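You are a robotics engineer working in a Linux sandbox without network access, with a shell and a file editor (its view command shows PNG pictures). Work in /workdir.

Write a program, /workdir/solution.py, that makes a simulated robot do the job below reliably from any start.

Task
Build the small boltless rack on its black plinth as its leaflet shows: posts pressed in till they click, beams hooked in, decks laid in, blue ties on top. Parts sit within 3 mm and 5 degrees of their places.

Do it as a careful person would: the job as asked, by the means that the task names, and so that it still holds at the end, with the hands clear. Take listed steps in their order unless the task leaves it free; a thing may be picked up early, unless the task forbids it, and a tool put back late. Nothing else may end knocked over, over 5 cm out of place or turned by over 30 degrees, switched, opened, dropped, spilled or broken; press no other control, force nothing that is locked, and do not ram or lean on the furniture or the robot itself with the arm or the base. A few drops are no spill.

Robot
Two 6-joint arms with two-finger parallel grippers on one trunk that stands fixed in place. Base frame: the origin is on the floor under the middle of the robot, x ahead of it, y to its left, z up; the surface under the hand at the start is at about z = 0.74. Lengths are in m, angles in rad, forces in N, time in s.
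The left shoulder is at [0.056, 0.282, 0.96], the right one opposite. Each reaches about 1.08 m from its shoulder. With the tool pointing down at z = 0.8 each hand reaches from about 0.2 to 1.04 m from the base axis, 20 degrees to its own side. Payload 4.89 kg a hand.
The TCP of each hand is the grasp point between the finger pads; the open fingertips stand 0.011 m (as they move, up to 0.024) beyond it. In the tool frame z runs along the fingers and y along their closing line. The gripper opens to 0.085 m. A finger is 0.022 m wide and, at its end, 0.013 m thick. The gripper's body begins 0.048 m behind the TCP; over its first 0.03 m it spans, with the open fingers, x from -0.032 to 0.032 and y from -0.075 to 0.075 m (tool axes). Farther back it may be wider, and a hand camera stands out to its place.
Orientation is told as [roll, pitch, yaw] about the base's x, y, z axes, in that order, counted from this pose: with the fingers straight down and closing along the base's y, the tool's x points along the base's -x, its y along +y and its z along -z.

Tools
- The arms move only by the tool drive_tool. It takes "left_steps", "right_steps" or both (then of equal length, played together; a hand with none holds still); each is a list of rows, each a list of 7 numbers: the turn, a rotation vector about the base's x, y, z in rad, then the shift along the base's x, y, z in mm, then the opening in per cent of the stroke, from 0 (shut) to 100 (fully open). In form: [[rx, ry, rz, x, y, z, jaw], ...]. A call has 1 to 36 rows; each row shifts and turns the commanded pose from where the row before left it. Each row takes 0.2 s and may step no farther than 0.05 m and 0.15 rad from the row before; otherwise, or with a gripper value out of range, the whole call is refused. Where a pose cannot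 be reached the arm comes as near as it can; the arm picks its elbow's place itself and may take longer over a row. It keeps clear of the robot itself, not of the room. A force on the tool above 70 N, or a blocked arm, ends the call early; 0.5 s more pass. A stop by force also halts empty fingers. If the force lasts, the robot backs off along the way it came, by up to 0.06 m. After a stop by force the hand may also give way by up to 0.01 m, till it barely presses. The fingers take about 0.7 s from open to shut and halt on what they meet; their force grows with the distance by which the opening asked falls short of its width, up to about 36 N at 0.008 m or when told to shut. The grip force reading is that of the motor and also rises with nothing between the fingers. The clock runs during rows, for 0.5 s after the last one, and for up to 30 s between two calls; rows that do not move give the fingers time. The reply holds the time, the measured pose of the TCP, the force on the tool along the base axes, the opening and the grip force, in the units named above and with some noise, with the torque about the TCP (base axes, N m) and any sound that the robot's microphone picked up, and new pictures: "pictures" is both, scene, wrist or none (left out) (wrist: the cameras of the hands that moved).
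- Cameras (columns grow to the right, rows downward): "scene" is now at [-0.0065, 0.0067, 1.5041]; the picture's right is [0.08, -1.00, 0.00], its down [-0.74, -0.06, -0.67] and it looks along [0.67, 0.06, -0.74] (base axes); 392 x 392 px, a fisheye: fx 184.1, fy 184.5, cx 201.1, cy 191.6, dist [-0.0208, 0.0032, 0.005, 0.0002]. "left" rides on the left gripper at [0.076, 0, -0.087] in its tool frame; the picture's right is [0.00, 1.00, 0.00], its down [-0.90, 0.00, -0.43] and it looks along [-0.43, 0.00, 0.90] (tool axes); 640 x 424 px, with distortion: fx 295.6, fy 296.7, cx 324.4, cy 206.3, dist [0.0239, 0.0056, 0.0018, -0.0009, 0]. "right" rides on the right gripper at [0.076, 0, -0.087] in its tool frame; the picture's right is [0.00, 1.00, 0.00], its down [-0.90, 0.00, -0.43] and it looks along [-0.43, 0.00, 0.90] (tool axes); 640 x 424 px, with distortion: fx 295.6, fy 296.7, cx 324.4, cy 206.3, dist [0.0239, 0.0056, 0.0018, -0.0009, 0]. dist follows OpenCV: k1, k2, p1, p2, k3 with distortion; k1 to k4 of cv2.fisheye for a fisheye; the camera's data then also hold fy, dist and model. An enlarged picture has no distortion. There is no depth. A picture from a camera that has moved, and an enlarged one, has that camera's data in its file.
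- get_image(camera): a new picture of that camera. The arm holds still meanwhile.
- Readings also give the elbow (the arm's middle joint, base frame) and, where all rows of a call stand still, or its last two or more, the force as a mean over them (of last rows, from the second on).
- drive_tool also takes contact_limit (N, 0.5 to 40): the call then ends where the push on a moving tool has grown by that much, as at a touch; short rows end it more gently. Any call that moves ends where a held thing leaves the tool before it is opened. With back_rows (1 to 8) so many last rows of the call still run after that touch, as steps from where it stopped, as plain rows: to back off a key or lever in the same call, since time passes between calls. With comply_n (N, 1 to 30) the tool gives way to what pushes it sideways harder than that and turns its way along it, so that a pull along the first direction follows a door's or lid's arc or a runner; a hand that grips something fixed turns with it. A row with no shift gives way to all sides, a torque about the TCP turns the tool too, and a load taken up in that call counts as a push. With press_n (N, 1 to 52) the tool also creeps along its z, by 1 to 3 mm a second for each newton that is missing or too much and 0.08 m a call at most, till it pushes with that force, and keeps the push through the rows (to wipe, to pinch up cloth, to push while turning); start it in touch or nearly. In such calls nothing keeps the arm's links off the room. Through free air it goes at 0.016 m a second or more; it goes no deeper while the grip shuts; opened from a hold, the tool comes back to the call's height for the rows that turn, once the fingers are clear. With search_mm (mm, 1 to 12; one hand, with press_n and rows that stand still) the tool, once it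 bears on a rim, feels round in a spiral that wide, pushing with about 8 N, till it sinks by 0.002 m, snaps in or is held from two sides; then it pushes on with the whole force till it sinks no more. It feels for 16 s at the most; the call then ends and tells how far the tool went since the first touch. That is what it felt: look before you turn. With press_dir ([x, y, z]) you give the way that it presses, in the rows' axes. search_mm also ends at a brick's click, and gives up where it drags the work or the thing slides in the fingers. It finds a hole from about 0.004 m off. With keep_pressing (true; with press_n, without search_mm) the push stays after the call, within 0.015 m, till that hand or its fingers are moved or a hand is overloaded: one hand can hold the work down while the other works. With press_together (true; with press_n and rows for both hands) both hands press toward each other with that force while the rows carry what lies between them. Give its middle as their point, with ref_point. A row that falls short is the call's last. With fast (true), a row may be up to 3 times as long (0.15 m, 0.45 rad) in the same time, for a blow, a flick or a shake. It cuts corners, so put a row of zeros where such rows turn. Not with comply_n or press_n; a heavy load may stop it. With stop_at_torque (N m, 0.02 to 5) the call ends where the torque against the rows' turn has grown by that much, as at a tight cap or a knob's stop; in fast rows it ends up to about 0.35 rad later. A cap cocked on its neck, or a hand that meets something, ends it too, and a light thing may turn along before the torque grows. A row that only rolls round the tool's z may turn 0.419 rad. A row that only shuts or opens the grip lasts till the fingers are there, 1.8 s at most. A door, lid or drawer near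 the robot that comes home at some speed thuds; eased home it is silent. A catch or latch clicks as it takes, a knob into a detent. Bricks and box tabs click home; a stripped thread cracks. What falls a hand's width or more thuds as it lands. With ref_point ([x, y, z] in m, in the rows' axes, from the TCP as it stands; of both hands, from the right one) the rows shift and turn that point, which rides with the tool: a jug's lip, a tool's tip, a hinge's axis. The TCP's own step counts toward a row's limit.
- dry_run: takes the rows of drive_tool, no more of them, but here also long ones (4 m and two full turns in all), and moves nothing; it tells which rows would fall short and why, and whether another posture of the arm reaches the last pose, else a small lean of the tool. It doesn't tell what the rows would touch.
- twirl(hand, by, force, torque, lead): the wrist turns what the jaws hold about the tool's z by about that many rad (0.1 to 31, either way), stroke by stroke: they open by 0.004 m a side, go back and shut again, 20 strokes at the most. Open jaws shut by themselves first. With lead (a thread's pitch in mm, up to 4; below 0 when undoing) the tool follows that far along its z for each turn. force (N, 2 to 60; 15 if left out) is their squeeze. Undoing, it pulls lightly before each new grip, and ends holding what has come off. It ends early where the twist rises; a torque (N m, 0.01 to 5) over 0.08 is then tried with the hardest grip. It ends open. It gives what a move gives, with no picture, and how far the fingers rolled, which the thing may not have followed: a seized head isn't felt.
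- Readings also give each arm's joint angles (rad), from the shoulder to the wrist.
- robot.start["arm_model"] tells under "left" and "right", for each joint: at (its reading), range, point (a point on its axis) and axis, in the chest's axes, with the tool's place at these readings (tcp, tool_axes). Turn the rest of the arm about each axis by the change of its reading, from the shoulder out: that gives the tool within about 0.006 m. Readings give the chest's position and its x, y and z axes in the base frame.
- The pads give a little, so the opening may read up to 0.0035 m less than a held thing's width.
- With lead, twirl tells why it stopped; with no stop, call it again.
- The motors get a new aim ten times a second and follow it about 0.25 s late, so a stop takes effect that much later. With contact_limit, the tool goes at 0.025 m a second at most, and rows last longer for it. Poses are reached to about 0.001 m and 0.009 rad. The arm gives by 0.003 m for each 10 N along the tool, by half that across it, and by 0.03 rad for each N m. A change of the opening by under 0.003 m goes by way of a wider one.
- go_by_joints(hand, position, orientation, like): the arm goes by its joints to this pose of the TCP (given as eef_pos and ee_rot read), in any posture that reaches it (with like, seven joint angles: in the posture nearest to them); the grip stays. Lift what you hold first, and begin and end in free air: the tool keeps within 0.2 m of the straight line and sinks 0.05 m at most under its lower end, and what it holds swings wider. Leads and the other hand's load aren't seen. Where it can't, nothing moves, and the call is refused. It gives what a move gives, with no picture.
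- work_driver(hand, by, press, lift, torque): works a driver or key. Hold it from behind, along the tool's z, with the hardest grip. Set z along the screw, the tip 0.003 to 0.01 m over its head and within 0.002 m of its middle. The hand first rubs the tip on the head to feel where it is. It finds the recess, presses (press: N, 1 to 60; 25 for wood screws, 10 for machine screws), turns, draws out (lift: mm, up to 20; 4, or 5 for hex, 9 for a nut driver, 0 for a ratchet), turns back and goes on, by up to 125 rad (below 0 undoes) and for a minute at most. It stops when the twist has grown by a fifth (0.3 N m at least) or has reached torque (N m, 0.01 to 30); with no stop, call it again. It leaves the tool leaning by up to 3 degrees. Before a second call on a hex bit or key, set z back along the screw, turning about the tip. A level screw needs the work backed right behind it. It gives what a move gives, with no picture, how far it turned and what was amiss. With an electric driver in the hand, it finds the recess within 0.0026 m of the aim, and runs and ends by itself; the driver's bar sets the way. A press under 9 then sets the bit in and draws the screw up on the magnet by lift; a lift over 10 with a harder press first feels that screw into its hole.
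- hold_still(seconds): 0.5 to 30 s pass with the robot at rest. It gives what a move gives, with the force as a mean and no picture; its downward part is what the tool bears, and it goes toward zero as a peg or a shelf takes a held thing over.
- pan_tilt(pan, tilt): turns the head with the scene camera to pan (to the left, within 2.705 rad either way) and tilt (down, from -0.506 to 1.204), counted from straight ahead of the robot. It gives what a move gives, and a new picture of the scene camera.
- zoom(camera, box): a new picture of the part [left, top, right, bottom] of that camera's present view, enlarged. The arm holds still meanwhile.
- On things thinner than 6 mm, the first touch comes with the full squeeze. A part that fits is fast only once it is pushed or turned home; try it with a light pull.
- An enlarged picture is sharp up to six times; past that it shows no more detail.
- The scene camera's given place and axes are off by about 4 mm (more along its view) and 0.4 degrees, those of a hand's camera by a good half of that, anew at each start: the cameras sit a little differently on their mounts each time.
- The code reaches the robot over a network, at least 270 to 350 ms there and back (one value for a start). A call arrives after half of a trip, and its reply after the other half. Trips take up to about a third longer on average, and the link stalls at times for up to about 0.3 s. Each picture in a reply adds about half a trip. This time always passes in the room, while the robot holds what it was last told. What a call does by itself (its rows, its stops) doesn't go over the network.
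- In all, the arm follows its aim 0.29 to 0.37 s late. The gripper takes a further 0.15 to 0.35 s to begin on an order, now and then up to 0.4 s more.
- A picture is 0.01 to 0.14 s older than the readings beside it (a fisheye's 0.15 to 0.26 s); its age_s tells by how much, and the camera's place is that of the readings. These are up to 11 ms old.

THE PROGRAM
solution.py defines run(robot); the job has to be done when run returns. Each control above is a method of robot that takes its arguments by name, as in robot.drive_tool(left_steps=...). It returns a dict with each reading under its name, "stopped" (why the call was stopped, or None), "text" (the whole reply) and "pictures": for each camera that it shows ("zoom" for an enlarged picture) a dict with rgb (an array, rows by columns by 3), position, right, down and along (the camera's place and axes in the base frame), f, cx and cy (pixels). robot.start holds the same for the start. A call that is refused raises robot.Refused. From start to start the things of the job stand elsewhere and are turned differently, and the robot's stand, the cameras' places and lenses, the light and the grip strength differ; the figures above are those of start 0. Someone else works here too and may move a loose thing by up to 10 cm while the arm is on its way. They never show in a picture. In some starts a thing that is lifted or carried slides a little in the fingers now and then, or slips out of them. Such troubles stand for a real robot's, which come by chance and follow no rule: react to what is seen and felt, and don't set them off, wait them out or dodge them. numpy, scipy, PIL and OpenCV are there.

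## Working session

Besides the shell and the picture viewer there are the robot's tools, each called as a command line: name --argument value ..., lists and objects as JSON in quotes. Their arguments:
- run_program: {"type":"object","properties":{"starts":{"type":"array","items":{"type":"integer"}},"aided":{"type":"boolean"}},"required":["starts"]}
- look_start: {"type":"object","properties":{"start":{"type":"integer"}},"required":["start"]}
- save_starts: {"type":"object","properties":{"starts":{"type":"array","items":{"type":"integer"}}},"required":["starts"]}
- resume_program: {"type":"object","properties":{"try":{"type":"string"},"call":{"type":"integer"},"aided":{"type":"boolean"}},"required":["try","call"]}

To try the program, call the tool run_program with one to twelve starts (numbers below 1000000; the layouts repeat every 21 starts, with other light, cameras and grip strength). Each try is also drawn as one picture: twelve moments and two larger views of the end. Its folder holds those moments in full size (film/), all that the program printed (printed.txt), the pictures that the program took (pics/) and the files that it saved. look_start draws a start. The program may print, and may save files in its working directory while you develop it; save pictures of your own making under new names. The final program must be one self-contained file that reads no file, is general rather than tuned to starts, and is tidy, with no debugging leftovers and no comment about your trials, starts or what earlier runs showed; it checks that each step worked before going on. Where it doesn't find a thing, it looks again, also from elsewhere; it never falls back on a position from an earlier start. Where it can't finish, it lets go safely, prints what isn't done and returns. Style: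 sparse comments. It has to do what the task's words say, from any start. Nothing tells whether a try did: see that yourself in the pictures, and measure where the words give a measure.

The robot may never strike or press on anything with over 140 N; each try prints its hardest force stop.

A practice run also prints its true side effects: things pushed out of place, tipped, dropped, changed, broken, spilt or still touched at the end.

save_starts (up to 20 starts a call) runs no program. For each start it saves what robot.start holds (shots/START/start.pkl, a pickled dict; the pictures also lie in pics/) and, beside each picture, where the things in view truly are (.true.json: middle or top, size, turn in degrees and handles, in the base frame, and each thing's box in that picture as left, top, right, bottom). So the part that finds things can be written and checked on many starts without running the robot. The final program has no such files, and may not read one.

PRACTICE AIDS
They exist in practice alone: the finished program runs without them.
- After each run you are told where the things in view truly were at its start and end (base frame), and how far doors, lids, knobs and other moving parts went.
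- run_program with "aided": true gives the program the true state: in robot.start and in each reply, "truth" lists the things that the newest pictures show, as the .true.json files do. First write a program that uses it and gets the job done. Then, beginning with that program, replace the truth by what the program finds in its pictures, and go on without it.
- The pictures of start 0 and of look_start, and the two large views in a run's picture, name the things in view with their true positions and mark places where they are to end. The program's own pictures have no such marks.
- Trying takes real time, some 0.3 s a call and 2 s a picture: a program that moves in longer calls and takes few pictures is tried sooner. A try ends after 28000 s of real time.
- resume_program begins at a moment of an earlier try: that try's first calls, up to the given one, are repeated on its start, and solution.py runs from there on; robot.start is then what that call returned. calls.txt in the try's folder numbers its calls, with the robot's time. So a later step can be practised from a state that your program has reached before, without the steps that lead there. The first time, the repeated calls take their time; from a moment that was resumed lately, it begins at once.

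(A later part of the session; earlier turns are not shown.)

```bash
cd /workdir && cat src/10_geom.py src/20_shapes.py src/30_vision.py
```

```text
"""Builds the small boltless rack on its plinth, as its leaflet shows."""
import copy
import itertools
import time
from collections import Counter, namedtuple
from contextlib import suppress
from types import SimpleNamespace

import cv2
import numpy as np
from numpy.linalg import inv as inverse
from scipy import ndimage
from scipy.optimize import linear_sum_assignment
from scipy.sparse.csgraph import dijkstra
from scipy.spatial.distance import cdist
from scipy.spatial.transform import Rotation

MM = 1e-3
DEG = np.pi / 180
X, Y, Z = np.eye(3)
HANDS = ('left', 'right')


# ---------------------------------------------------------------- poses

def pose(position=(0, 0, 0), rotation=np.eye(3)):
    T = np.zeros(np.broadcast_shapes(np.shape(position)[:-1], np.shape(rotation)[:-2]) + (4, 4))
    T[..., :3, :3], T[..., :3, 3], T[..., 3, 3] = rotation, position, 1
    return T


def turn(vector):
    return Rotation.from_rotvec(vector).as_matrix()


def turn_of(R):
    return Rotation.from_matrix(R).as_rotvec()


def apply(T, points):
    return points @ T[..., :3, :3].swapaxes(-1, -2) + (T[:3, 3] if T.ndim == 2 else T[..., None, :3, 3])


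def shifted(T, by):
    return pose(T[..., :3, 3] + by, T[..., :3, :3])


def turned(T, vector, about):
    R = turn(vector)
    return pose(about - R @ about, R) @ T


def dot(a, b):
    return np.einsum('...i,...i', a, b)


def norm(v):
    return np.sqrt(dot(v, v))


def unit(v):
    return v / np.maximum(norm(v), 1e-12)[..., None]


def heading(v):
    return np.arctan2(v[1], v[0])


def flat_pose(x, y, z, yaw):
    return pose((x, y, z), turn(Z * yaw))


def gap(A, B):
    """Distance and angle between two poses."""
    return norm(A[:3, 3] - B[:3, 3]), norm(turn_of(A[:3, :3].T @ B[:3, :3]))


def between(A, B, step=4 * MM):
    """Poses on the straight way from A to B, without A."""
    shift, spin = B[:3, 3] - A[:3, 3], turn_of(B[:3, :3] @ A[:3, :3].T)
    count = max(1, int(np.ceil(max(norm(shift), 0.2 * norm(spin)) / step)))
    shares = np.arange(1, count + 1)[:, None] / count
    return pose(A[:3, 3] + shares * shift, turn(shares * spin) @ A[:3, :3])

# ---------------------------------------------------------------- shapes

def box(x, y, z, rounding=0.0):
    """A box in mm; a single number stands for a size centred on zero."""
    spans = [(-s / 2, s / 2) if np.isscalar(s) else sorted(s) for s in (x, y, z)]
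    return np.r_[np.array(spans).T.ravel(), rounding] * MM


class Shape:
    """A union of boxes, with sample points along its real edges."""

    def __init__(self, boxes, spacing=3.0, colours=0):
        self.boxes = boxes = np.c_[np.array(boxes)[:, :7], np.broadcast_to(colours, len(boxes))]
        self.low, self.high = boxes[:, :3], boxes[:, 3:6]
        self.middle = (self.low.min(0) + self.high.max(0)) / 2
        self.half = self.high.max(0) - self.middle
        self.radius = norm(self.half)
        rows = []
        for b, axis, s1, s2 in itertools.product(boxes, range(3), (-1, 1), (-1, 1)):
            t, n1, n2 = np.roll(np.eye(3), -axis, 0) * [[1], [s1], [s2]]
            half = (b[3:6] - b[:3]) / 2
            length = 2 * half[axis] - 2.4 * MM
            count = int(np.ceil(length / (spacing * MM)))
            for along in ((np.arange(count) + 0.5) / max(count, 1) - 0.5) * length:
                rows.append(np.r_[b[:3] + half + half * (n1 + n2) + t * along, t, n1, n2, b[6:]])
        rows = np.array(rows)
        p, n1, n2 = rows[:, :3], rows[:, 6:9], rows[:, 9:12]
        covered = [self.distance(p + 0.1 * MM * n) < 0 for n in (n1 - n2, n2 - n1, n1 + n2)]
        rows = rows[~np.any(covered, 0)]
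        self.points, self.tangent, self.side1, self.side2 = np.split(rows[:, :12], 4, 1)
        self.rounding, self.colours = rows[:, 12:13], rows[:, 13].astype(int)
        self.corner = unit(self.side1 + self.side2)

    def distance(self, points):
        p = points.reshape(-1, 3).T.copy()
        q = np.maximum(self.low[..., None] - p, p - self.high[..., None])
        return (np.sqrt((np.maximum(q, 0) ** 2).sum(1)) + np.minimum(q.max(1), 0)).min(0).reshape(points.shape[:-1])

    def hides(self, eye, points):
        """Which points lie behind this shape as seen from the eye."""
        ray = (points - eye).T.copy()
        ray[np.abs(ray) < 1e-9] = 1e-9
        a, b = (self.low - eye)[..., None] / ray, (self.high - eye)[..., None] / ray
        enter, leave = np.minimum(a, b).max(1), np.maximum(a, b).min(1)
        return ((enter < leave) & (enter < 1) & (leave > 0)).any(0)


SIGNS = (-1, 1)
TABLE_Z = 0.74
POST_LENGTH = 205 * MM
POCKET_TOPS = (94, 164)
SOCKET_X, SOCKET_Y = 110, 52
PLINTH_TOP, SOCKET_TOP = 16, 38

BOXES = {
    'plinth': [box(260, 140, (4, PLINTH_TOP), 1.2)] +
              [box((sx * SOCKET_X - 11.3, sx * SOCKET_X + 11.3), (sy * SOCKET_Y - 13.3, sy * SOCKET_Y + 13.3),
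                   (PLINTH_TOP, SOCKET_TOP), 0.3) for sx in SIGNS for sy in SIGNS],
    'post': [box(16, 20, (0, 205), 1.4)] +
            [box((s * 8, s * 17.4), 13.6, (top - 17.5, top), 0.3) for s in SIGNS for top in POCKET_TOPS],
    'beam': [box(203, 10, (13, 27), 0.8)] + [box((s * 95.5, s * 101.5), 8, (0, 13), 0.8) for s in SIGNS],
    'deck': [box(180, 114, (8, 11), 0.4), box(172, 92, (0, 8), 1.5), box(4, 100, (11, 35), 1.0)],
    'tie': [box(22, 130, (12, 21), 1.0)] + [box(21.5, (s * 39, s * 64.8), (0, 12), 0.3) for s in SIGNS],
}
KINDS = list(BOXES)
SHAPES = {kind: Shape(BOXES[kind], 3.5, i) for i, kind in enumerate(KINDS)}


class Part:
    def __init__(self, kind, T):
        self.kind, self.shape, self.pose = kind, SHAPES[kind], T
        self.merit = 1.0
        self.start_afresh()

    def start_afresh(self):
        """Forgets the part's close-ups, which grasps failed and what the fingers bumped into round it."""
        self.views, self.shunned, self.bumps = [], 0.0, []

    @property
    def middle(self):
        return apply(self.pose, self.shape.middle)

    @property
    def solid(self):
        return self.shape, self.pose


def fingertip(width):
    """How far the fingertips stand beyond the TCP at this opening."""
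    return np.sqrt(0.0575 ** 2 - (width / 2 - 0.0057) ** 2) - 0.033


def hand_outline(width):
    """Boxes in the tool frame that cover what the hand hides from a camera."""
    w, tip = width / MM / 2, fingertip(width) / MM
    boxes = [box(76, 76, (-250, -62)), box(40, 60, (-62, -46))]
    for s in SIGNS:
        boxes += [box(23, (s * (w - 0.3), s * (w + 8.5)), (tip - 39, tip + 0.5)),
                  box(19, (s * (w + 2), s * (w + 15)), (tip - 45, tip - 4)),
                  box(30, (s * (w + 2), s * (w + 33)), (tip - 60, tip - 34)),
                  box(40, (s * min(w + 1, 8), s * (w + 17)), (-90, tip - 42)),
                  box(30, (s * 50, s * 76), (-90, -22))]
    return Shape(boxes, 1e3)


# ---------------------------------------------------------------- pictures and model fitting

CAMERA_IN_TOOL = pose((0.0757, 0.0, -0.087), turn(-0.4452 * Y) @ turn(90 * DEG * Z))


class Camera:
    """Holds how a camera sits on its mount, compared with its given place."""

    def __init__(self, place_error, turn_error):
        self.error = self.expected = np.zeros(6)
        self.correction = np.eye(4)
        self.spread = np.repeat([turn_error, place_error], 3)
        self.table_tone, self.settled = None, False

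    def settle(self):
        self.expected, self.spread, self.settled = self.error, np.repeat([0.0006, 0.0003], 3), True

    def correct(self, by):
        self.error = self.error + by
        self.correction = pose(self.error[3:], turn(self.error[:3]))


def given_pose(picture):
    axes = np.c_[picture['right'], picture['down'], picture['along']]
    return pose(picture['position'], Rotation.from_matrix(axes).as_matrix())


def ramp(value, zero, one):
    return np.clip((value - zero) / (one - zero), 0, 1)


def tones(rgb):
    logs = np.log(rgb + np.float32(4))
    return np.stack([logs[..., 0] - logs[..., 1], logs[..., 2] - logs[..., 1], logs.mean(-1)], -1)


class View:
    def __init__(self, picture, camera, screens=(), balls=np.zeros((0, 4))):
        self.camera, self.screens, self.balls = camera, list(screens), balls
        self.given = given_pose(picture)
        self.focal = np.array([picture['f'], picture.get('fy', picture['f'])])
        self.centre = np.array([picture['cx'], picture['cy']])
        self.lens = picture.get('dist', np.zeros(4))
        self.fisheye = picture.get('model') == 'fisheye'
        self.rgb = np.asarray(picture['rgb'], np.uint8)
        self.size = np.array(self.rgb.shape[1::-1])
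        self.slopes, self.colours = {}, None

    @property
    def pose(self):
        return self.given @ self.camera.correction

    def project(self, points):
        """Pixels of points in the base frame, and which of them are in the picture."""
        q = apply(inverse(self.pose), points)
        depth, k = np.maximum(q[..., 2], 1e-3), self.lens
        x, y = q[..., 0] / depth, q[..., 1] / depth
        r2 = x * x + y * y
        if self.fisheye:
            a = np.arctan(np.sqrt(r2))
            scale = a * np.polyval(np.r_[k[3::-1], 1], a * a) / np.sqrt(r2 + 1e-12)
            x, y = x * scale, y * scale
        elif any(k):
            scale = 1 + r2 * (k[0] + k[1] * r2) + 2 * (k[2] * y + k[3] * x)
            x, y = x * scale + k[3] * r2, y * scale + k[2] * r2
        u, v = x * self.focal[0] + self.centre[0], y * self.focal[1] + self.centre[1]
        return np.stack([u, v], -1), (depth > 0.02) & (u > 2) & (v > 2) & (u < self.size[0] - 3) & (v < self.size[1] - 3)

    def hidden(self, points, others=()):
        """Which points the robot or one of the other parts hides."""
        eye, solids = self.pose[:3, 3], self.screens + [p.solid for p in others]
        balls = np.concatenate([[[*apply(T, shape.middle), shape.radius] for shape, T in solids], self.balls])
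        centres, rays = balls[:, :3] - eye, points - eye
        along = centres @ unit(rays).T
        crossed = (dot(centres, centres) - balls[:, 3] ** 2)[:, None] < along ** 2 - (along - along.clip(0, norm(rays))) ** 2
        mask = crossed[len(solids):].any(0)
        for i in np.flatnonzero(crossed[:len(solids)].any(1)):
            back = inverse(solids[i][1])
            mask[crossed[i]] |= solids[i][0].hides(apply(back, eye), apply(back, points[crossed[i]]))
        return mask

    def likeness(self, uv, kinds=slice(None)):
        """How much these pixels look like each kind of part and, last, like the table."""
        if self.colours is None:
            red, blue, light = np.moveaxis(tones(self.blurred(0.7)) - self.camera.table_tone, -1, 0)
            grey = ramp(blue - red, 0.03, 0.1) * ramp(blue - red, 0.5, 0.35)
            cool = grey * ramp(blue - red, 0.07, 0.15)
            self.colours = np.uint8(255 * np.dstack([cool * ramp(light, -0.4, -0.6),
                                                     grey * ramp(light, 0.35, 0.05) * ramp(light, -1.4, -0.6),
                                                     ramp(red, 0.33, 0.45),
                                                     cool * ramp(light, -0.6, -0.35),
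                                                     ramp(blue, 0.25, 0.4) * ramp(blue + 0.6 * red, 0.12, 0.25),
                                                     ramp(np.hypot(red, blue), 0.08, 0.04) * ramp(light, -0.8, -0.5)]))
        u, v = ((uv[..., i] + 0.5).clip(0, self.size[i] - 1).astype(int) for i in (0, 1))
        return self.colours[v, u, kinds] / np.float32(255)

    def blurred(self, blur):
        return cv2.GaussianBlur(np.float32(self.rgb), (0, 0), blur)

    def edge_strength(self, uv, normal, blur):
        """Contrast across the given directions, less the contrast along them."""
        stride = int(max(blur, 1))
        if blur not in self.slopes:
            smooth = self.blurred(blur)
            light = cv2.GaussianBlur(smooth.mean(2), (0, 0), 8 * blur + 4)[..., None] + 25
            slopes = np.dstack([cv2.Scharr(smooth, -1, *d) / light for d in ((1, 0), (0, 1))])
            self.slopes[blur] = np.int16(slopes[::stride, ::stride] * np.hypot(blur, 0.8) * 128)
        slopes = sample(self.slopes[blur], uv / stride) / np.float32(32 * 128)
        gx, gy, nx, ny = slopes[..., :3], slopes[..., 3:], np.float32(normal[..., :1]), np.float32(normal[..., 1:])
        return norm(gx * nx + gy * ny) - 0.7 * norm(gy * nx - gx * ny)


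def sample(image, uv):
    return cv2.remap(image, np.float32(uv), None, cv2.INTER_LINEAR, borderMode=cv2.BORDER_REPLICATE)


class Edges:
    """The edge points of a part that a view shows, with their pixels and outward pixel normals."""

    def __init__(self, view, part, others):
        shape, T = part.solid
        eye = apply(inverse(T), view.pose[:3, 3])
        sight = unit(eye - shape.points)
        faces, lengthwise = (dot(sight, shape.side1), dot(sight, shape.side2)), dot(sight, shape.tangent)
        outline = np.minimum(*faces) < 0.08
        across = unit(faces[1][:, None] * shape.side1 - faces[0][:, None] * shape.side2)
        across *= np.where(faces[1] < faces[0], -1, 1)[:, None]
        rounded = np.where(outline[:, None], across, shape.corner) - shape.side1 - shape.side2
        points = apply(T, shape.points + shape.rounding * rounded)
        uv, inside = view.project(points + MM * np.array([0 * across, shape.tangent, across]) @ T[:3, :3].T)
        keep = inside[0] & (np.maximum(*faces) > 0.08) & (np.abs(lengthwise) < 0.97)
        keep[keep] = ~shape.hides(eye, (shape.points + 0.3 * MM * shape.corner)[keep])
        keep[keep] = ~view.hidden(points[keep], [p for p in others if p is not part])
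        self.view, self.points, self.uv = view, points[keep], uv[0, keep]
        self.outline, self.colours = outline[keep], shape.colours[keep]
        along, out = uv[1:, keep] - self.uv
        normal = unit(along)[:, ::-1] * [1, -1]
        self.normal = normal * np.where(dot(normal, out) < 0, -1, 1)[:, None]

    def search(self, reach):
        """Looks across each edge point, up to reach (m); gives pixel offsets, their trust and the search width."""
        view, normal, rows = self.view, self.normal[:, None], np.arange(len(self.uv))
        scale = view.focal[0] / apply(inverse(view.pose), self.points)[:, 2]
        width = np.clip(reach * scale, 1.5, 40)
        blur = float(np.clip(2.0 ** np.round(np.log2(width.mean() / 6)), 0.5, 4))
        steps = np.linspace(-1, 1, 25)
        probes = self.uv[:, None] + (width[:, None] * steps)[..., None] * normal
        strength = view.edge_strength(probes, normal, blur)
        aside = normal * np.maximum(1.5 * MM * scale, 1.6)[:, None, None]
        inner, outer = (view.likeness(probes + s * aside, self.colours[:, None]) for s in SIGNS)
        fitting = np.where(self.outline[:, None], 0.15 + 0.85 * inner * (1 - 0.5 * outer), 0.15 + 0.25 * np.minimum(inner, outer))
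        mid = strength[:, 1:-1]
        peaks = (mid >= strength[:, :-2]) & (mid > strength[:, 2:]) & (mid > 0)
        merit = np.where(peaks, np.sqrt(np.abs(mid)) * (fitting * np.exp(-1.5 * steps ** 2))[:, 1:-1], 0)
        best = merit.argmax(1) + 1
        a, b, c = (strength[rows, best + k] for k in (-1, 0, 1))
        fine = np.clip(0.5 * (a - c) / np.minimum(a - 2 * b + c, -1e-9), -0.5, 0.5)
        trust = np.where(merit.max(1) > 0, b * b / (b * b + 0.02 ** 2), 0) * fitting[rows, best]
        return (steps[best] + fine / 12) * width, trust, width


def fit(parts, views, reaches, freedom, others=(), cameras=()):
    """Moves the parts (and corrects the cameras) till their edges lie on those in the views.

    freedom(part) gives how far each may turn about and shift along the base's axes, or a 6x6 stiffness.
    """
    count = 6 * (len(parts) + len(cameras))
    moved = np.zeros(count)
    stiffness = np.zeros((count, count))
    for i, spread in enumerate([freedom(p) for p in parts] + [c.spread for c in cameras]):
        stiffness[6 * i:6 * i + 6, 6 * i:6 * i + 6] = spread if np.ndim(spread) == 2 else np.diag(1 / spread ** 2)
    moved[6 * len(parts):] = np.ravel([c.error - c.expected for c in cameras])
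    for reach in reaches:
        rows, offsets, trusts, widths = [], [], [], []
        for view, (i, part) in itertools.product(views, enumerate(parts)):
            edges = Edges(view, part, {*parts, *others})
            if len(edges.uv) < 5:
                continue
            offset, trust, width = edges.search(reach * MM)
            T, points, normal = view.pose, edges.points, edges.normal
            q = apply(inverse(T), points)
            pull = np.column_stack([normal, -dot(normal, q[:, :2]) / q[:, 2]]) * view.focal[0] / q[:, 2:]
            push = pull @ T[:3, :3].T
            J = np.zeros((len(q), count))
            J[:, 6 * i:6 * i + 6] = np.hstack([np.cross(points - part.middle, push), push])
            if view.camera in cameras:
                k = 6 * (len(parts) + list(cameras).index(view.camera))
                J[:, k:k + 6] = -np.c_[np.cross(q, pull), pull]
            noise = np.hypot(1.0, 0.5 * MM * view.focal[0] / q[:, 2])
            rows.append(J)
            offsets.append(offset)
            trusts.append(trust / noise ** 2)
            widths.append(width)
        if not rows:
            return
        J, offset, trust, width = (np.concatenate(v) for v in (rows, offsets, trusts, widths))
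        step = np.zeros(count)
        for tolerance in (0.8, 0.45, 0.3):
            weight = trust / (1 + ((offset - J @ step) / (tolerance * width)) ** 2) ** 2
            step = np.linalg.solve((J.T * weight) @ J + stiffness, (J.T * weight) @ offset - stiffness @ moved)
        moved += step
        for part, s in zip(parts, step.reshape(-1, 6)):
            part.pose = shifted(turned(part.pose, s[:3], part.middle), s[3:])
        for camera, s in zip(cameras, step.reshape(-1, 6)[len(parts):]):
            camera.correct(s)


def edge_support(part, views, others=()):
    """The share of the part's visible edges that the views bear out, and how many points that rests on."""
    good = total = 0.0
    for view in views:
        edges = Edges(view, part, others)
        if len(edges.uv) >= 5:
            offset, trust, width = edges.search(1.5 * MM)
            good += np.sum(trust * np.exp(-(offset / (0.55 * width)) ** 2))
            total += np.where(edges.outline, 1, 0.4).sum()
    return good / max(total, 1e-9), total


def free(_):
    return np.repeat([0.3, 0.03], 3)


def level(_):
    return np.array([1e-5, 1e-5, 0.3, 0.03, 0.03, 0.003])


def on_table(_):
    return np.array([1e-5, 1e-5, 0.1, 0.01, 0.01, 1e-4])


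def stiffness_in(frame, part, spread):
    """Stiffness for a part that may turn about and shift along the axes of this frame."""
    R = frame[:3, :3].T
    to_frame = np.block([[R, np.zeros((3, 3))], [R @ np.cross(frame[:3, 3] - part.middle, np.eye(3)), R]])
    return to_frame.T @ np.diag(1 / np.array(spread) ** 2) @ to_frame


def pinched(part, tool):
    """Between the pads a part may slide and swivel in their plane."""
    return stiffness_in(tool, part, [0.01, 0.06, 0.01, 0.004, 0.0007, 0.004])


def seated(part):
    """In the rack a part may stand too high or aslant; a deck may also lie too far along the beams."""
    play = {'post': [0, 0, 0, 0, 0], 'beam': [0, 1, 0, 0, 0], 'deck': [1, 1, 0, 1, 0], 'tie': [1, 0, 0, 0, 0]}[part.kind]
    return stiffness_in(part.pose, part, np.where(play + [1], 0.01, np.repeat([1e-4, 1e-5], 3)))
```

```bash
cd /workdir && cat src/40_body.py src/50_grasps.py src/60_robot.py
```

```text
# ---------------------------------------------------------------- reach, clearance and paths

TOOL_DOWN = np.diag([-1.0, 1.0, -1.0])
UPPER_ARM, FOREARM, WRIST_ASIDE, WRIST_LINK, TOOL_LENGTH = 0.425, 0.392, 0.134, 0.1, 0.242
LINK_RADII = np.repeat([0.06, 0.065, 0.055, 0.068, 0.058, 0.05], [4, 1, 6, 3, 3, 2])
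CLUTTER_Z = TABLE_Z + 0.045
OVER_TABLE_X = 0.7
FAR = 0.06


def linkage(side, T):
    """For tool poses: the reach to spare (below zero: not reached), the last joint's heading, the links' balls."""
    base = np.array([0.06, 0.42 * side, 0.96])
    x, z = T[:, :3, 0], T[:, :3, 2]
    wrist = T[:, :3, 3] - TOOL_LENGTH * z
    out = np.hypot(*(wrist - base).T[:2])
    swing = heading((wrist - base).T) + side * np.arcsin(np.minimum(WRIST_ASIDE / out, 1))
    ahead = np.stack([np.cos(swing), np.sin(swing), 0 * swing], 1)
    inward = -side * np.cross(Z, ahead)
    link = unit(np.cross(z, -side * inward))
    knee = wrist - WRIST_LINK * link
    joint = knee - WRIST_ASIDE * inward
    span = norm(joint - base)
    rise = np.arcsin((joint - base)[:, 2] / span) + np.arccos(
        np.clip((UPPER_ARM ** 2 + span ** 2 - FOREARM ** 2) / (2 * UPPER_ARM * span), -1, 1))
    elbow = base + UPPER_ARM * (np.cos(rise)[:, None] * ahead + np.sin(rise)[:, None] * Z)
    roll = np.arctan2(dot(np.cross(link, x), z), -dot(link, x))
    spare = np.min([UPPER_ARM + FOREARM - span, 0.3 * (2.98 - np.abs(roll)), out - 0.24, dot(joint - base, ahead) - 0.15,
                    0.3 * (0.92 - np.abs(dot(z, inward))), 0.3 * (0.75 + dot(z, ahead)), 0.3 * (0.4 - z[:, 2])], 0)
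    balls = [base + t * (elbow - base) + 0.138 * inward for t in (0.4, 0.6, 0.8, 1)] + [elbow]
    balls += [elbow + t * (joint - elbow) for t in np.arange(1, 7) / 7] + [joint + t * inward for t in (-0.01, 0.025, 0.06)]
    balls += [knee - 0.022 * link, knee + 0.04 * link, wrist - 0.022 * z, wrist + 0.03 * z, wrist + 0.07 * z]
    return spare, swing + roll, np.stack(balls, 1)


def hand_balls(width):
    """Balls (x, y, z, radius) in the tool frame that fill the hand."""
    w, tip = width / MM / 2, fingertip(width) / MM
    knuckle = np.array([w + 25.5, tip - 51])
    crank = np.array([55.2, -63.5]) + np.array([6.9, -23.8]) * width / 0.085
    balls = [(0, 0, -80, 32), (0, 0, -92, 40), (0, 0, -120, 41), (0, 0, -145, 41),
             (84, 0, -96, 25), (55, 0, -122, 20), (-40, 0, -98, 25)]
    for sx, sy in itertools.product(SIGNS, SIGNS):
        balls += [(4.5 * sx, sy * (w + 6.5), tip - back, 6.5) for back in (6.5, 16, 26, 36)]
        balls += [(8 * sx, sy * (w + out), tip - 3, 3) for out in (3, 8)]
        balls += [(4 * sx, sy * y, z, 11) for y, z in ((w + 15, tip - 40), knuckle, (knuckle + crank) / 2, crank)]
        balls += [(9 * sx, sy * (w / 2 + 10), tip / 2 - 61, 12)]
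    return np.array(balls) * MM


def distance_to(things, points, radii):
    """The least gap between each row of balls and the things, given as (shape, pose) or as balls."""
    flat, radii = points.reshape(-1, 3), np.broadcast_to(radii, points.shape[:-1]).ravel()
    least, reach, columns = np.full(len(flat), FAR), radii + FAR, flat.T.copy()
    for thing in things:
        if isinstance(thing, tuple):
            shape, T = thing
            local = T[:3, :3].T @ (columns - T[:3, 3:])
            near = (np.abs(local - shape.middle[:, None]) - shape.half[:, None]).max(0) < reach
            gaps = shape.distance(local.T[near])
        else:
            low, high = (thing[:, :3] - thing[:, 3:]).min(0), (thing[:, :3] + thing[:, 3:]).max(0)
            near = np.maximum(low[:, None] - columns, columns - high[:, None]).max(0) < reach
            gaps = (cdist(flat[near], thing[:, :3]) - thing[:, 3]).min(1)
        least[near] = np.minimum(least[near], gaps - radii[near])
    return least.reshape(points.shape[:-1]).min(-1)


class Body:
    """An arm with its fingers at some opening, perhaps with a load given as (shape, pose in the tool)."""

    def __init__(self, side, width, load=None):
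        self.side, self.hand, self.laden = side, hand_balls(width), bool(load)
        if load:
            points = apply(load[1], load[0].points[::3])
            self.hand = np.r_[self.hand, np.c_[points, 0 * points[:, 0]]]
        self.radii = np.r_[self.hand[:, 3], LINK_RADII]

    def balls(self, T):
        return np.c_[np.r_[apply(T, self.hand[:, :3]), linkage(self.side, T[None])[2][0]], self.radii]

    def room(self, T, solids, zones=()):
        """For each tool pose: the gap to the solids and table, the gap to the zones of clutter, the spare reach."""
        spare, _, links = linkage(self.side, T)
        hand = apply(T, self.hand[:, :3])
        points = np.concatenate([hand, links], 1)
        lowest = (points[..., 2] - self.radii).min(1)
        own = norm(hand[:, 4:5] - links[:, 7:14]).min(1) - 0.085
        return np.c_[np.min([distance_to(solids, points, self.radii), lowest - TABLE_Z, own], 0),
                     np.minimum(distance_to(zones, points, self.radii), lowest - CLUTTER_Z), spare]


def coordinates(side, T):
    """Place, tilt and unwound spin of a tool pose; straight lines in these suit the wrist."""
    axis = np.cross(-Z, T[:3, 2])
    tilt = unit(axis) * np.arctan2(norm(axis), -T[2, 2])
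    spin = heading((turn(-tilt) @ T[:3, :3] @ TOOL_DOWN)[:, 0])
    spin += 2 * np.pi * np.round((linkage(side, T[None])[1][0] - spin) / (2 * np.pi))
    return np.r_[T[:3, 3], tilt[:2], spin]


def poses_at(c):
    return pose(c[:, :3], turn(c[:, 3:] * [1, 1, 0]) @ turn(c[:, 3:] * Z) @ TOOL_DOWN)


class PathFinder:
    """Grows trees of straight moves from both ends till they meet.

    The margin wanted tapers off near the ends. A load is kept over the table if that can be done.
    """

    SCALE = np.array([1, 1, 1, 0.2, 0.2, 0.12])

    def __init__(self, body, start, goal, solids, zones):
        self.room = lambda c: body.room(poses_at(c), solids, zones)
        self.ends = np.array([coordinates(body.side, T) for T in (start, goal)])
        self.end_room, self.wanted = self.room(self.ends), 0.0
        self.brink = min(OVER_TABLE_X, self.ends[:, 0].min() - 0.02) * body.laden

    def length(self, move):
        return norm(move * self.SCALE)

    def line(self, a, b):
        return np.linspace(a, b, 2 + int(self.length(b - a) / 0.007))

    def advance(self, a, b):
        """The last free point on the line from a to b."""
        c = self.line(a, b)
        for stride in (6, 1):
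            away = self.length(c[::stride, None] - self.ends)[..., None]
            need = (self.end_room - 1.5 * MM + away * [4 * self.wanted, 0.2, 0.05]).min(1)
            tight = (self.room(c[::stride]) < np.minimum(need, [self.wanted, 0.015, 0.008])).any(1)
            tight |= (c[::stride, 0] < self.brink) & (self.wanted > 0.01)
            if tight.any():
                c = c[:max(1, (tight.argmax() - 1) * stride + 1)]
        return c[-1]

    def joined(self, a, b):
        return self.length(self.advance(a, b) - b) < 1e-9

    def grow(self, tree, rng):
        """Adds a branch: one that backs out of a tight place, or one toward a random pose."""
        if rng.random() < 0.6:
            route = tree[int(len(tree) * rng.random() ** 2)]
            ways = np.array([Z, -poses_at(route[-1][None])[0, :3, 2], -X, rng.normal(size=3)])
            shift = rng.uniform(0, 0.2, 4) * (rng.random(4) < [0.6, 0.3, 0.3, 0.2]) @ ways
            target = route[-1] + np.r_[shift, rng.normal(size=3) * 0.3 * (rng.random(3) < 0.25)]
        else:
            target = self.ends[0] + rng.random(6) * (self.ends[1] - self.ends[0])
            target += (rng.normal(size=6) + [-0.5, 0, 1.2, 0, 0, 0]) * [0.08, 0.08, 0.08, 0.2, 0.2, 0.25]
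            route = min(tree, key=lambda r: self.length(r[-1] - target))
        point = self.advance(route[-1], target)
        return route + [point] if self.length(point - route[-1]) > 0.01 else None

    def route(self, tries, rng):
        trees = [[[end]] for end in self.ends]
        if self.joined(*self.ends):
            return self.ends
        for i in range(tries):
            own, other = trees[i % 2], trees[1 - i % 2]
            branch = self.grow(own, rng)
            if branch:
                own.append(branch)
                nearest = min(other, key=lambda r: self.length(r[-1] - branch[-1]))
                if self.joined(nearest[-1], branch[-1]):
                    return (branch + nearest[::-1])[::1 - 2 * (i % 2)]
        return None

    def straighten(self, route):
        points = np.concatenate([self.line(a, b)[:-1:5] for a, b in zip(route, route[1:])] + [route[-1:]])
        kept, i = [points[0]], 0
        while i < len(points) - 1:
            i = next(j for j in range(len(points) - 1, i, -1) if j == i + 1 or self.joined(points[i], points[j]))
            kept.append(points[i])
        return kept

    def paced(self, a, b):
        c = self.line(a, b)
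        pace = np.clip(0.7 * ndimage.minimum_filter1d(self.room(c)[:, 0], 5), 0.006, 0.03)
        clock = np.r_[0, np.cumsum(self.length((c[1] - c[0]) * [1, 1, 1, 1.3, 1.3, 2]) / pace[1:])]
        ticks = np.r_[np.linspace(0, clock[-1], 2 + int(clock[-1]))[1:], clock[-1]]
        return a + np.outer(np.interp(ticks, clock, np.linspace(0, 1, len(c))), b - a)

    def path(self, rng):
        """Tool poses from start to goal, spaced closer where there is less room; None if there is no way."""
        for self.wanted, tries in ((0.03, 100), (0.016, 400), (0.008, 1200)):
            route = self.route(tries, rng)
            if route is not None:
                route = self.straighten(self.straighten(route)[::-1])[::-1]
                return poses_at(np.concatenate([self.paced(a, b) for a, b in zip(route, route[1:])]))
        return None


# ---------------------------------------------------------------- grasps and places

JAW_ROOM = 13 * MM
BACK_OFF = 40 * MM
LIFT = 28 * MM
HALF_TURN = pose(rotation=turn(np.pi * Z))

Way = namedtuple('Way', 'poses cost jaw_room twist', defaults=(0, JAW_ROOM, 0 * Z))


class Grasps:
    """All the ways to hold one kind of part: tool poses in its frame, widths, costs."""

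    def __init__(self, kind, families):
        found = []
        for closing, width, straight, points, angles, family_cost in families:
            shut = hand_balls((width + 1) * MM)
            for (point, point_cost), angle, spin in itertools.product(points, angles, SIGNS):
                z = turn(closing * angle * DEG) @ straight
                R = np.c_[np.cross(spin * closing, z), spin * closing, z]
                for depth, depth_cost in ((11, 0), (7, 0.25), (3.5, 0.7), (0, 2)):
                    G = pose(np.array(point) * MM + z * (depth * MM - fingertip(width * MM)), R)
                    shaken = shifted(G, 2.5 * MM * np.array([0 * z, z, R[:, 0], -R[:, 0]]))
                    if distance_to([(SHAPES[kind], np.eye(4))], apply(shaken, shut[:, :3]), shut[:, 3]).min() > 0:
                        found.append((G, width * MM, family_cost + point_cost + depth_cost))
        self.poses, self.widths, self.costs = (np.array(v) for v in zip(*found))


def one_grasp(G, width):
    return SimpleNamespace(poses=G[None], widths=np.array([width]))


def spots(axis, base, offsets, scale):
    return [(np.array(base) + axis * s, (s / scale) ** 2) for s in offsets]


AROUND = range(-180, 180, 15)
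UPRIGHT = (-55, -45, -36, -28, -20, -10, 0, 10, 20, 28, 36, 45, 55)
POST_SPOTS = [((0, 0, 188), 0), ((0, 0, 120), 0.3), ((0, 0, 50), 1.0), ((0, 0, 17), 1.2)]
GRASPS = {
    'post': Grasps('post', [(X, 16, -Z, POST_SPOTS, AROUND, 0), (Y, 20, -Z, POST_SPOTS, AROUND, 0.1)]),
    'beam': Grasps('beam', [(Y, 10, -Z, spots(X, (0, 0, 20), range(-66, 67, 22), 50), UPRIGHT, 0),
                            (Y, 10, Z, spots(X, (0, 0, 20), (-45, 0, 45), 90), (-30, 0, 30), 1),
                            *[(Z, 14, s * Y, spots(X, (0, 0, 20), (-50, -25, 0, 25, 50), 90), (-40, -20, 0, 20, 40), 1)
                              for s in SIGNS]]),
    'deck': Grasps('deck', [(X, 4, -Z, spots(Y, (0, 0, 26), (-32, -16, 0, 16, 32), 30), UPRIGHT, 0)]),
    'tie': Grasps('tie', [(X, 22, -Z, spots(Y, (0, 0, 16), (-44, -22, 0, 22, 44), 35), UPRIGHT, 0),
                          (X, 22, Z, spots(Y, (0, 0, 9), (-48, -24, 0, 24, 48), 60), (-45, -30, -15, 0, 15, 30, 45), 1),
                          *[(Z, 9, s * X, spots(Y, (0, 0, 16.5), (-20, 0, 20), 60), (-30, 0, 30), 1) for s in SIGNS]]),
}


def pushers(point):
    """Tool poses in which the lowest edge of the shut fingers lies on the point."""
    R = np.array([turn(tilt * DEG * axis) @ turn(spin * DEG * Z) @ TOOL_DOWN
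                  for spin in range(0, 360, 90) for axis in (X, Y) for tilt in range(-45, 46, 15)])
    balls = hand_balls(0)
    bottoms = apply(pose(rotation=R), balls[:, :3]) - balls[:, 3:] * Z
    lowest = bottoms[..., 2:] < bottoms[..., 2:].min(1, keepdims=True) + 0.3 * MM
    return SimpleNamespace(poses=pose(point - (bottoms * lowest).sum(1) / lowest.sum(1), R), widths=np.zeros(len(R)))


class Slot:
    """A part's place in the plinth's frame (y away from the robot) and its way in, as offsets in mm."""

    def __init__(self, name, kind, place, way):
        self.name, self.kind = f'{name} {kind}', kind
        self.pose, self.way = pose(np.array(place) * MM), np.array(way) * MM

    def behind(self, other):
        return self.pose[0, 3] == other.pose[0, 3] and self.pose[1, 3] > other.pose[1, 3]


def rack_steps():
    """The leaflet's steps in order."""
    ends, rows = (('left', -SOCKET_X), ('right', SOCKET_X)), (('far', SOCKET_Y), ('near', -SOCKET_Y))
    steps = [[Slot(f'{row} {end}', 'post', (x, y, PLINTH_TOP), [(0, -8, 44), (0, 0, 28)]) for row, y in rows for end, x in ends]]
    beam_way, deck_way = [(0, -40, 24), (0, -20, 20), (0, 0, 18)], [(0, -135, 28), (0, -50, 24), (0, 0, 14)]
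    for tier, top in zip(('lower', 'upper'), POCKET_TOPS):
        steps.append([Slot(f'{tier} {row}', 'beam', (0, y, PLINTH_TOP + top - 13), beam_way) for row, y in rows])
        steps.append([Slot(tier, 'deck', (0, 0, PLINTH_TOP + top + 6), deck_way)])
    return steps + [[Slot(end, 'tie', (x, 0, PLINTH_TOP + 193), [(0, 0, 32), (0, 0, 17)]) for end, x in ends]]


def grips(way, grasps):
    """The tool poses along a way for these grasps, twisted about the fingertips."""
    poses, R = np.array([T @ grasps for T in way.poses]), turn(way.twist)
    to_tips = 18 * MM * poses[..., :3, 2]
    return pose(poses[..., :3, 3] + to_tips - to_tips @ R.T, R @ poses[..., :3, :3])


def rate(side, grasps, way, solids, zones):
    """The cost of each grasp for letting go or taking hold at the way's first pose and carrying along the rest."""
    at, *onward = grips(way, grasps.poses)
    poses = np.array([shifted(at, -share * BACK_OFF * at[:, :3, 2]) for share in (0, 0.5, 1)] + onward)
    spare, _, links = linkage(side, poses.reshape(-1, 4, 4))
    spare, bulk = spare.reshape(len(poses), -1).min(0), hand_balls(0)[:7]
    above = np.c_[apply(at, bulk[:, :3])[..., 2] - bulk[:, 3], links[:len(at), :, 2] - LINK_RADII].min(1) - CLUTTER_Z
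    gaps = np.where((spare > 3 * MM) & (above > -0.02), FAR, -1)
    for width, (i, T) in itertools.product(np.unique(grasps.widths), enumerate(poses)):
        left = np.flatnonzero((gaps > MM) & (grasps.widths == width))
        if len(left):
            body = Body(side, width + way.jaw_room * (i < 3))
            gaps[left] = np.minimum(gaps[left], body.room(T[left], solids)[:, 0])
            above[left] = np.minimum(above[left], distance_to(zones, apply(T[left], bulk[:, :3]), bulk[:, 3]))
    cost = (2 * np.clip(1 - spare / 0.025, 0, 1) ** 2 + 3 * np.clip(1 - gaps / 0.011, 0, 1) ** 2 +
            np.clip(1 - above / 0.01, 0, 6) + 1 + at[:, 2, 2] + 0.15 * (1 + at[:, 0, 0]))
    return np.where(gaps > MM, cost, np.inf)


def room_to_turn(kind, way, grasps, solids):
    """For each grasp, whether the part is free to follow the way's twist."""
    twisted = np.r_[grips(way, grasps)[0] @ inverse(grasps), way.poses[:1]]
    gaps = distance_to(solids, apply(twisted, CORES[kind][0]), 0)
    return gaps[:-1] > min(gaps[-1], 14 * MM) - 2 * MM


def best_rates(side, kind, ways, solids, zones):
    """For each grasp the least cost over the ways, and the way that has it."""
    grasps = GRASPS[kind]
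    costs = np.full((len(ways), len(grasps.costs)), np.inf)
    for i, way in enumerate(ways):
        if np.min(costs + grasps.costs) + 2.5 > way.cost:
            costs[i] = rate(side, grasps, way, solids, zones) + way.cost
            left = np.flatnonzero(np.isfinite(costs[i]))
            if way.twist.any() and len(left):
                costs[i, left[~room_to_turn(kind, way, grasps.poses[left], solids)]] = np.inf
    return costs.min(0), [ways[i] for i in costs.argmin(0)]


def ways_out(part):
    """Ways to lift a part; one that is not in a holder may also turn or roll a little as the fingers shut."""
    upright, along = part.pose[2, 2] > 0.99, part.pose[:3, :3] @ LONG_AXES[part.kind]
    if upright:
        axes = [along if part.kind == 'beam' else Z] * int(part.pose[2, 3] < TABLE_Z + 4 * MM)
    else:
        axes = [along, Z]
    twists = [(Z, 0)] + [(axis, s * a) for a in (8, 16, 26) for axis in axes for s in SIGNS if part.kind != 'deck']
    poses = [part.pose, shifted(part.pose, LIFT * Z)]
    return [Way(poses, abs(a) * 0.3, JAW_ROOM + abs(a) * 0.6 * MM, axis * a * DEG) for axis, a in twists]


def ways_in(slot, plinth):
    """Ways into a slot, from the seat backwards; a beam at the end of the reach may go in leaning."""
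    ways = []
    for lean, flip in itertools.product((0, 4, 8, 12) if slot.kind == 'beam' else (0,), (np.eye(4), HALF_TURN)):
        seat = slot.pose @ turned(np.eye(4), X * lean * DEG, 8 * MM * Z) @ flip
        ways.append(Way([plinth @ shifted(seat, by) for by in (0 * Z, *slot.way[::-1])], lean * 0.3))
    return ways


BACKDROP = Shape([box((-110, 380), (150, 400), (0, 110)), box((-110, 380), (185, 400), (0, 280)),
                  box(2400, (340, 500), (0, 1200))], 1e3)


# ---------------------------------------------------------------- the robot

STROKE = 0.085


class Trouble(Exception):
    """A step did not go as planned."""


class Arm:
    def __init__(self, rig, name):
        self.rig, self.name, self.side = rig, name, 1 if name == 'left' else -1
        self.camera = Camera(0.0025, 0.004)
        self.wide = View(rig.reply['pictures'][name], self.camera)
        self.bias = np.zeros((2, 3))
        self.learn_bias(rig.reply['pictures'][name], 1)
        self.aim, self.opening = self.tool, STROKE
        self.load = self.held = None
        self.trail = []

    def reading(self, what):
        return np.array(self.rig.reply[f'{self.name}_{what}'])

    @property
    def tool(self):
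        R = Rotation.from_euler('xyz', self.reading('ee_rot')).as_matrix() @ TOOL_DOWN
        return pose(self.reading('eef_pos') + self.bias[0], turn(self.bias[1]) @ R)

    @property
    def width(self):
        return float(np.clip(self.reading('grip_width'), 0, STROKE))

    @property
    def force(self):
        known = f'{self.name}_mean force' in self.rig.reply
        return self.reading('mean force' if known else 'contact_force')

    @property
    def body(self):
        return Body(self.side, self.width, self.load and (self.load.shape, self.held))

    def learn_bias(self, picture, share):
        """Ties the readings to the frame in which the pictures are given."""
        seen, read = given_pose(picture) @ inverse(CAMERA_IN_TOOL), self.tool
        self.bias += share * np.array([seen[:3, 3] - read[:3, 3], turn_of(seen[:3, :3] @ read[:3, :3].T)])

    def send(self, steps, still=0, **options):
        """Plays rows of (turn, shift); gives the reason if they were cut short."""
        rows = [[*map(float, s[:3]), *map(float, s[3:] / MM), 100 * self.opening / STROKE]
                for s in [*steps, *np.zeros((still, 6))]]
        stop = short = None
        for i in range(0, len(rows), 36):
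            self.rig.call('drive_tool', **{f'{self.name}_steps': rows[i:i + 36]}, **options)
            if self.load:
                self.load.pose = self.tool @ self.held
            stop, short = self.rig.reply['stopped'], short or 'out of reach' in self.rig.reply['text']
            if stop:
                break
        if stop or short:
            self.aim = self.tool
        return stop

    def follow(self, poses, **options):
        steps = [np.r_[turn_of(B[:3, :3] @ A[:3, :3].T), B[:3, 3] - A[:3, 3]] for A, B in zip([self.aim, *poses], poses)]
        self.aim = poses[-1]
        return self.send(steps, **options)

    def slide(self, goal, step=8 * MM, **options):
        return self.follow(between(self.aim, goal, step), **options)

    def trim(self, point, tolerance=0.9 * MM):
        """Takes out what the arm is off its aim, judged at a point given in the tool frame."""
        for _ in range(3):
            tool = self.tool
            spin = turn_of(self.aim[:3, :3] @ tool[:3, :3].T)
            shift = apply(self.aim, point) - apply(tool, point)
            if norm(shift) > 0.012 or norm(spin) > 0.06:
                self.aim = tool
                raise Trouble(f'the {self.name} arm fell short of its aim')
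            if norm(shift) < tolerance and norm(spin) < 6 * tolerance:
                return
            self.send([0.7 * np.r_[spin, self.aim[:3, 3] - tool[:3, 3]]], still=1)

    def set_jaws(self, opening):
        self.opening = float(np.clip(opening, 0, STROKE))
        self.send([], still=2)

    def look(self):
        self.send([], still=1, pictures='wrist')
        picture = self.rig.reply['pictures'][self.name]
        self.learn_bias(picture, 0.6)
        return self.rig.view(picture, self)


class Rig:
    """The robot with its newest readings."""

    def __init__(self, robot):
        self.robot, self.reply, self.heard, self.last_call = robot, robot.start, '', time.monotonic()
        self.arms = [Arm(self, name) for name in HANDS]
        self.head = Camera(0.005, 0.007)
        self.cameras = [self.head] + [arm.camera for arm in self.arms]
        self.scene = self.view(robot.start['pictures']['scene'])

    def call(self, tool, **arguments):
        try:
            reply = getattr(self.robot, tool)(**arguments)
        except self.robot.Refused as refusal:
            raise Trouble(f'{tool} was refused: {refusal}') from None
        if 'left_eef_pos' in reply:
            self.reply = reply
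        self.last_call = time.monotonic()
        self.heard += ''.join(line for line in reply['text'].split('\n') if 'heard' in line)
        return reply

    def keep_in_touch(self):
        """Keeps the link to the robot from lying idle during long thinking."""
        if time.monotonic() - self.last_call > 60:
            self.call('hold_still', seconds=0.5)

    @property
    def clicks(self):
        """How many posts have clicked in and not popped out again."""
        return self.heard.count('snap') - self.heard.count('pop')

    def other(self, arm):
        return self.arms[arm is self.arms[0]]

    def view(self, picture, owner=None):
        """Wraps a picture together with the parts of the robot that may block it."""
        screens = [(hand_outline(arm.width), arm.tool) for arm in self.arms]
        balls = [Body(arm.side, arm.width).balls(arm.tool) for arm in self.arms if arm is not owner]
        balls = np.concatenate([b[b[:, 3] > 0.015] for b in balls])
        return View(picture, owner.camera if owner else self.head, screens, balls)

    def turn_head(self, target):
        sight = target - self.scene.pose[:3, 3]
        reply = self.call('pan_tilt', pan=float(heading(sight)), tilt=float(np.arccos(np.hypot(*unit(sight)[:2]))))
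        self.scene = self.view(reply['pictures']['scene'])
        return self.scene

    def zoom(self, points, owner=None):
        """An enlarged picture round the points, from the head or from a hand; None if they are out of its sight."""
        wide = copy.copy(self.scene if owner is None else owner.wide)
        if owner:
            wide.given = owner.tool @ CAMERA_IN_TOOL
        uv, inside = wide.project(points)
        if inside.mean() < 0.5:
            return None
        low, high = uv[inside].min(0), uv[inside].max(0)
        half = wide.size / 2 * np.clip(np.max((high - low) / wide.size), 1 / 6, 0.8)
        centre = np.clip((low + high) / 2, half, wide.size - half)
        frame = [int(v) for v in np.r_[centre - half, centre + half]]
        return self.view(self.call('zoom', camera=owner.name if owner else 'scene', box=frame)['pictures']['zoom'], owner)
```

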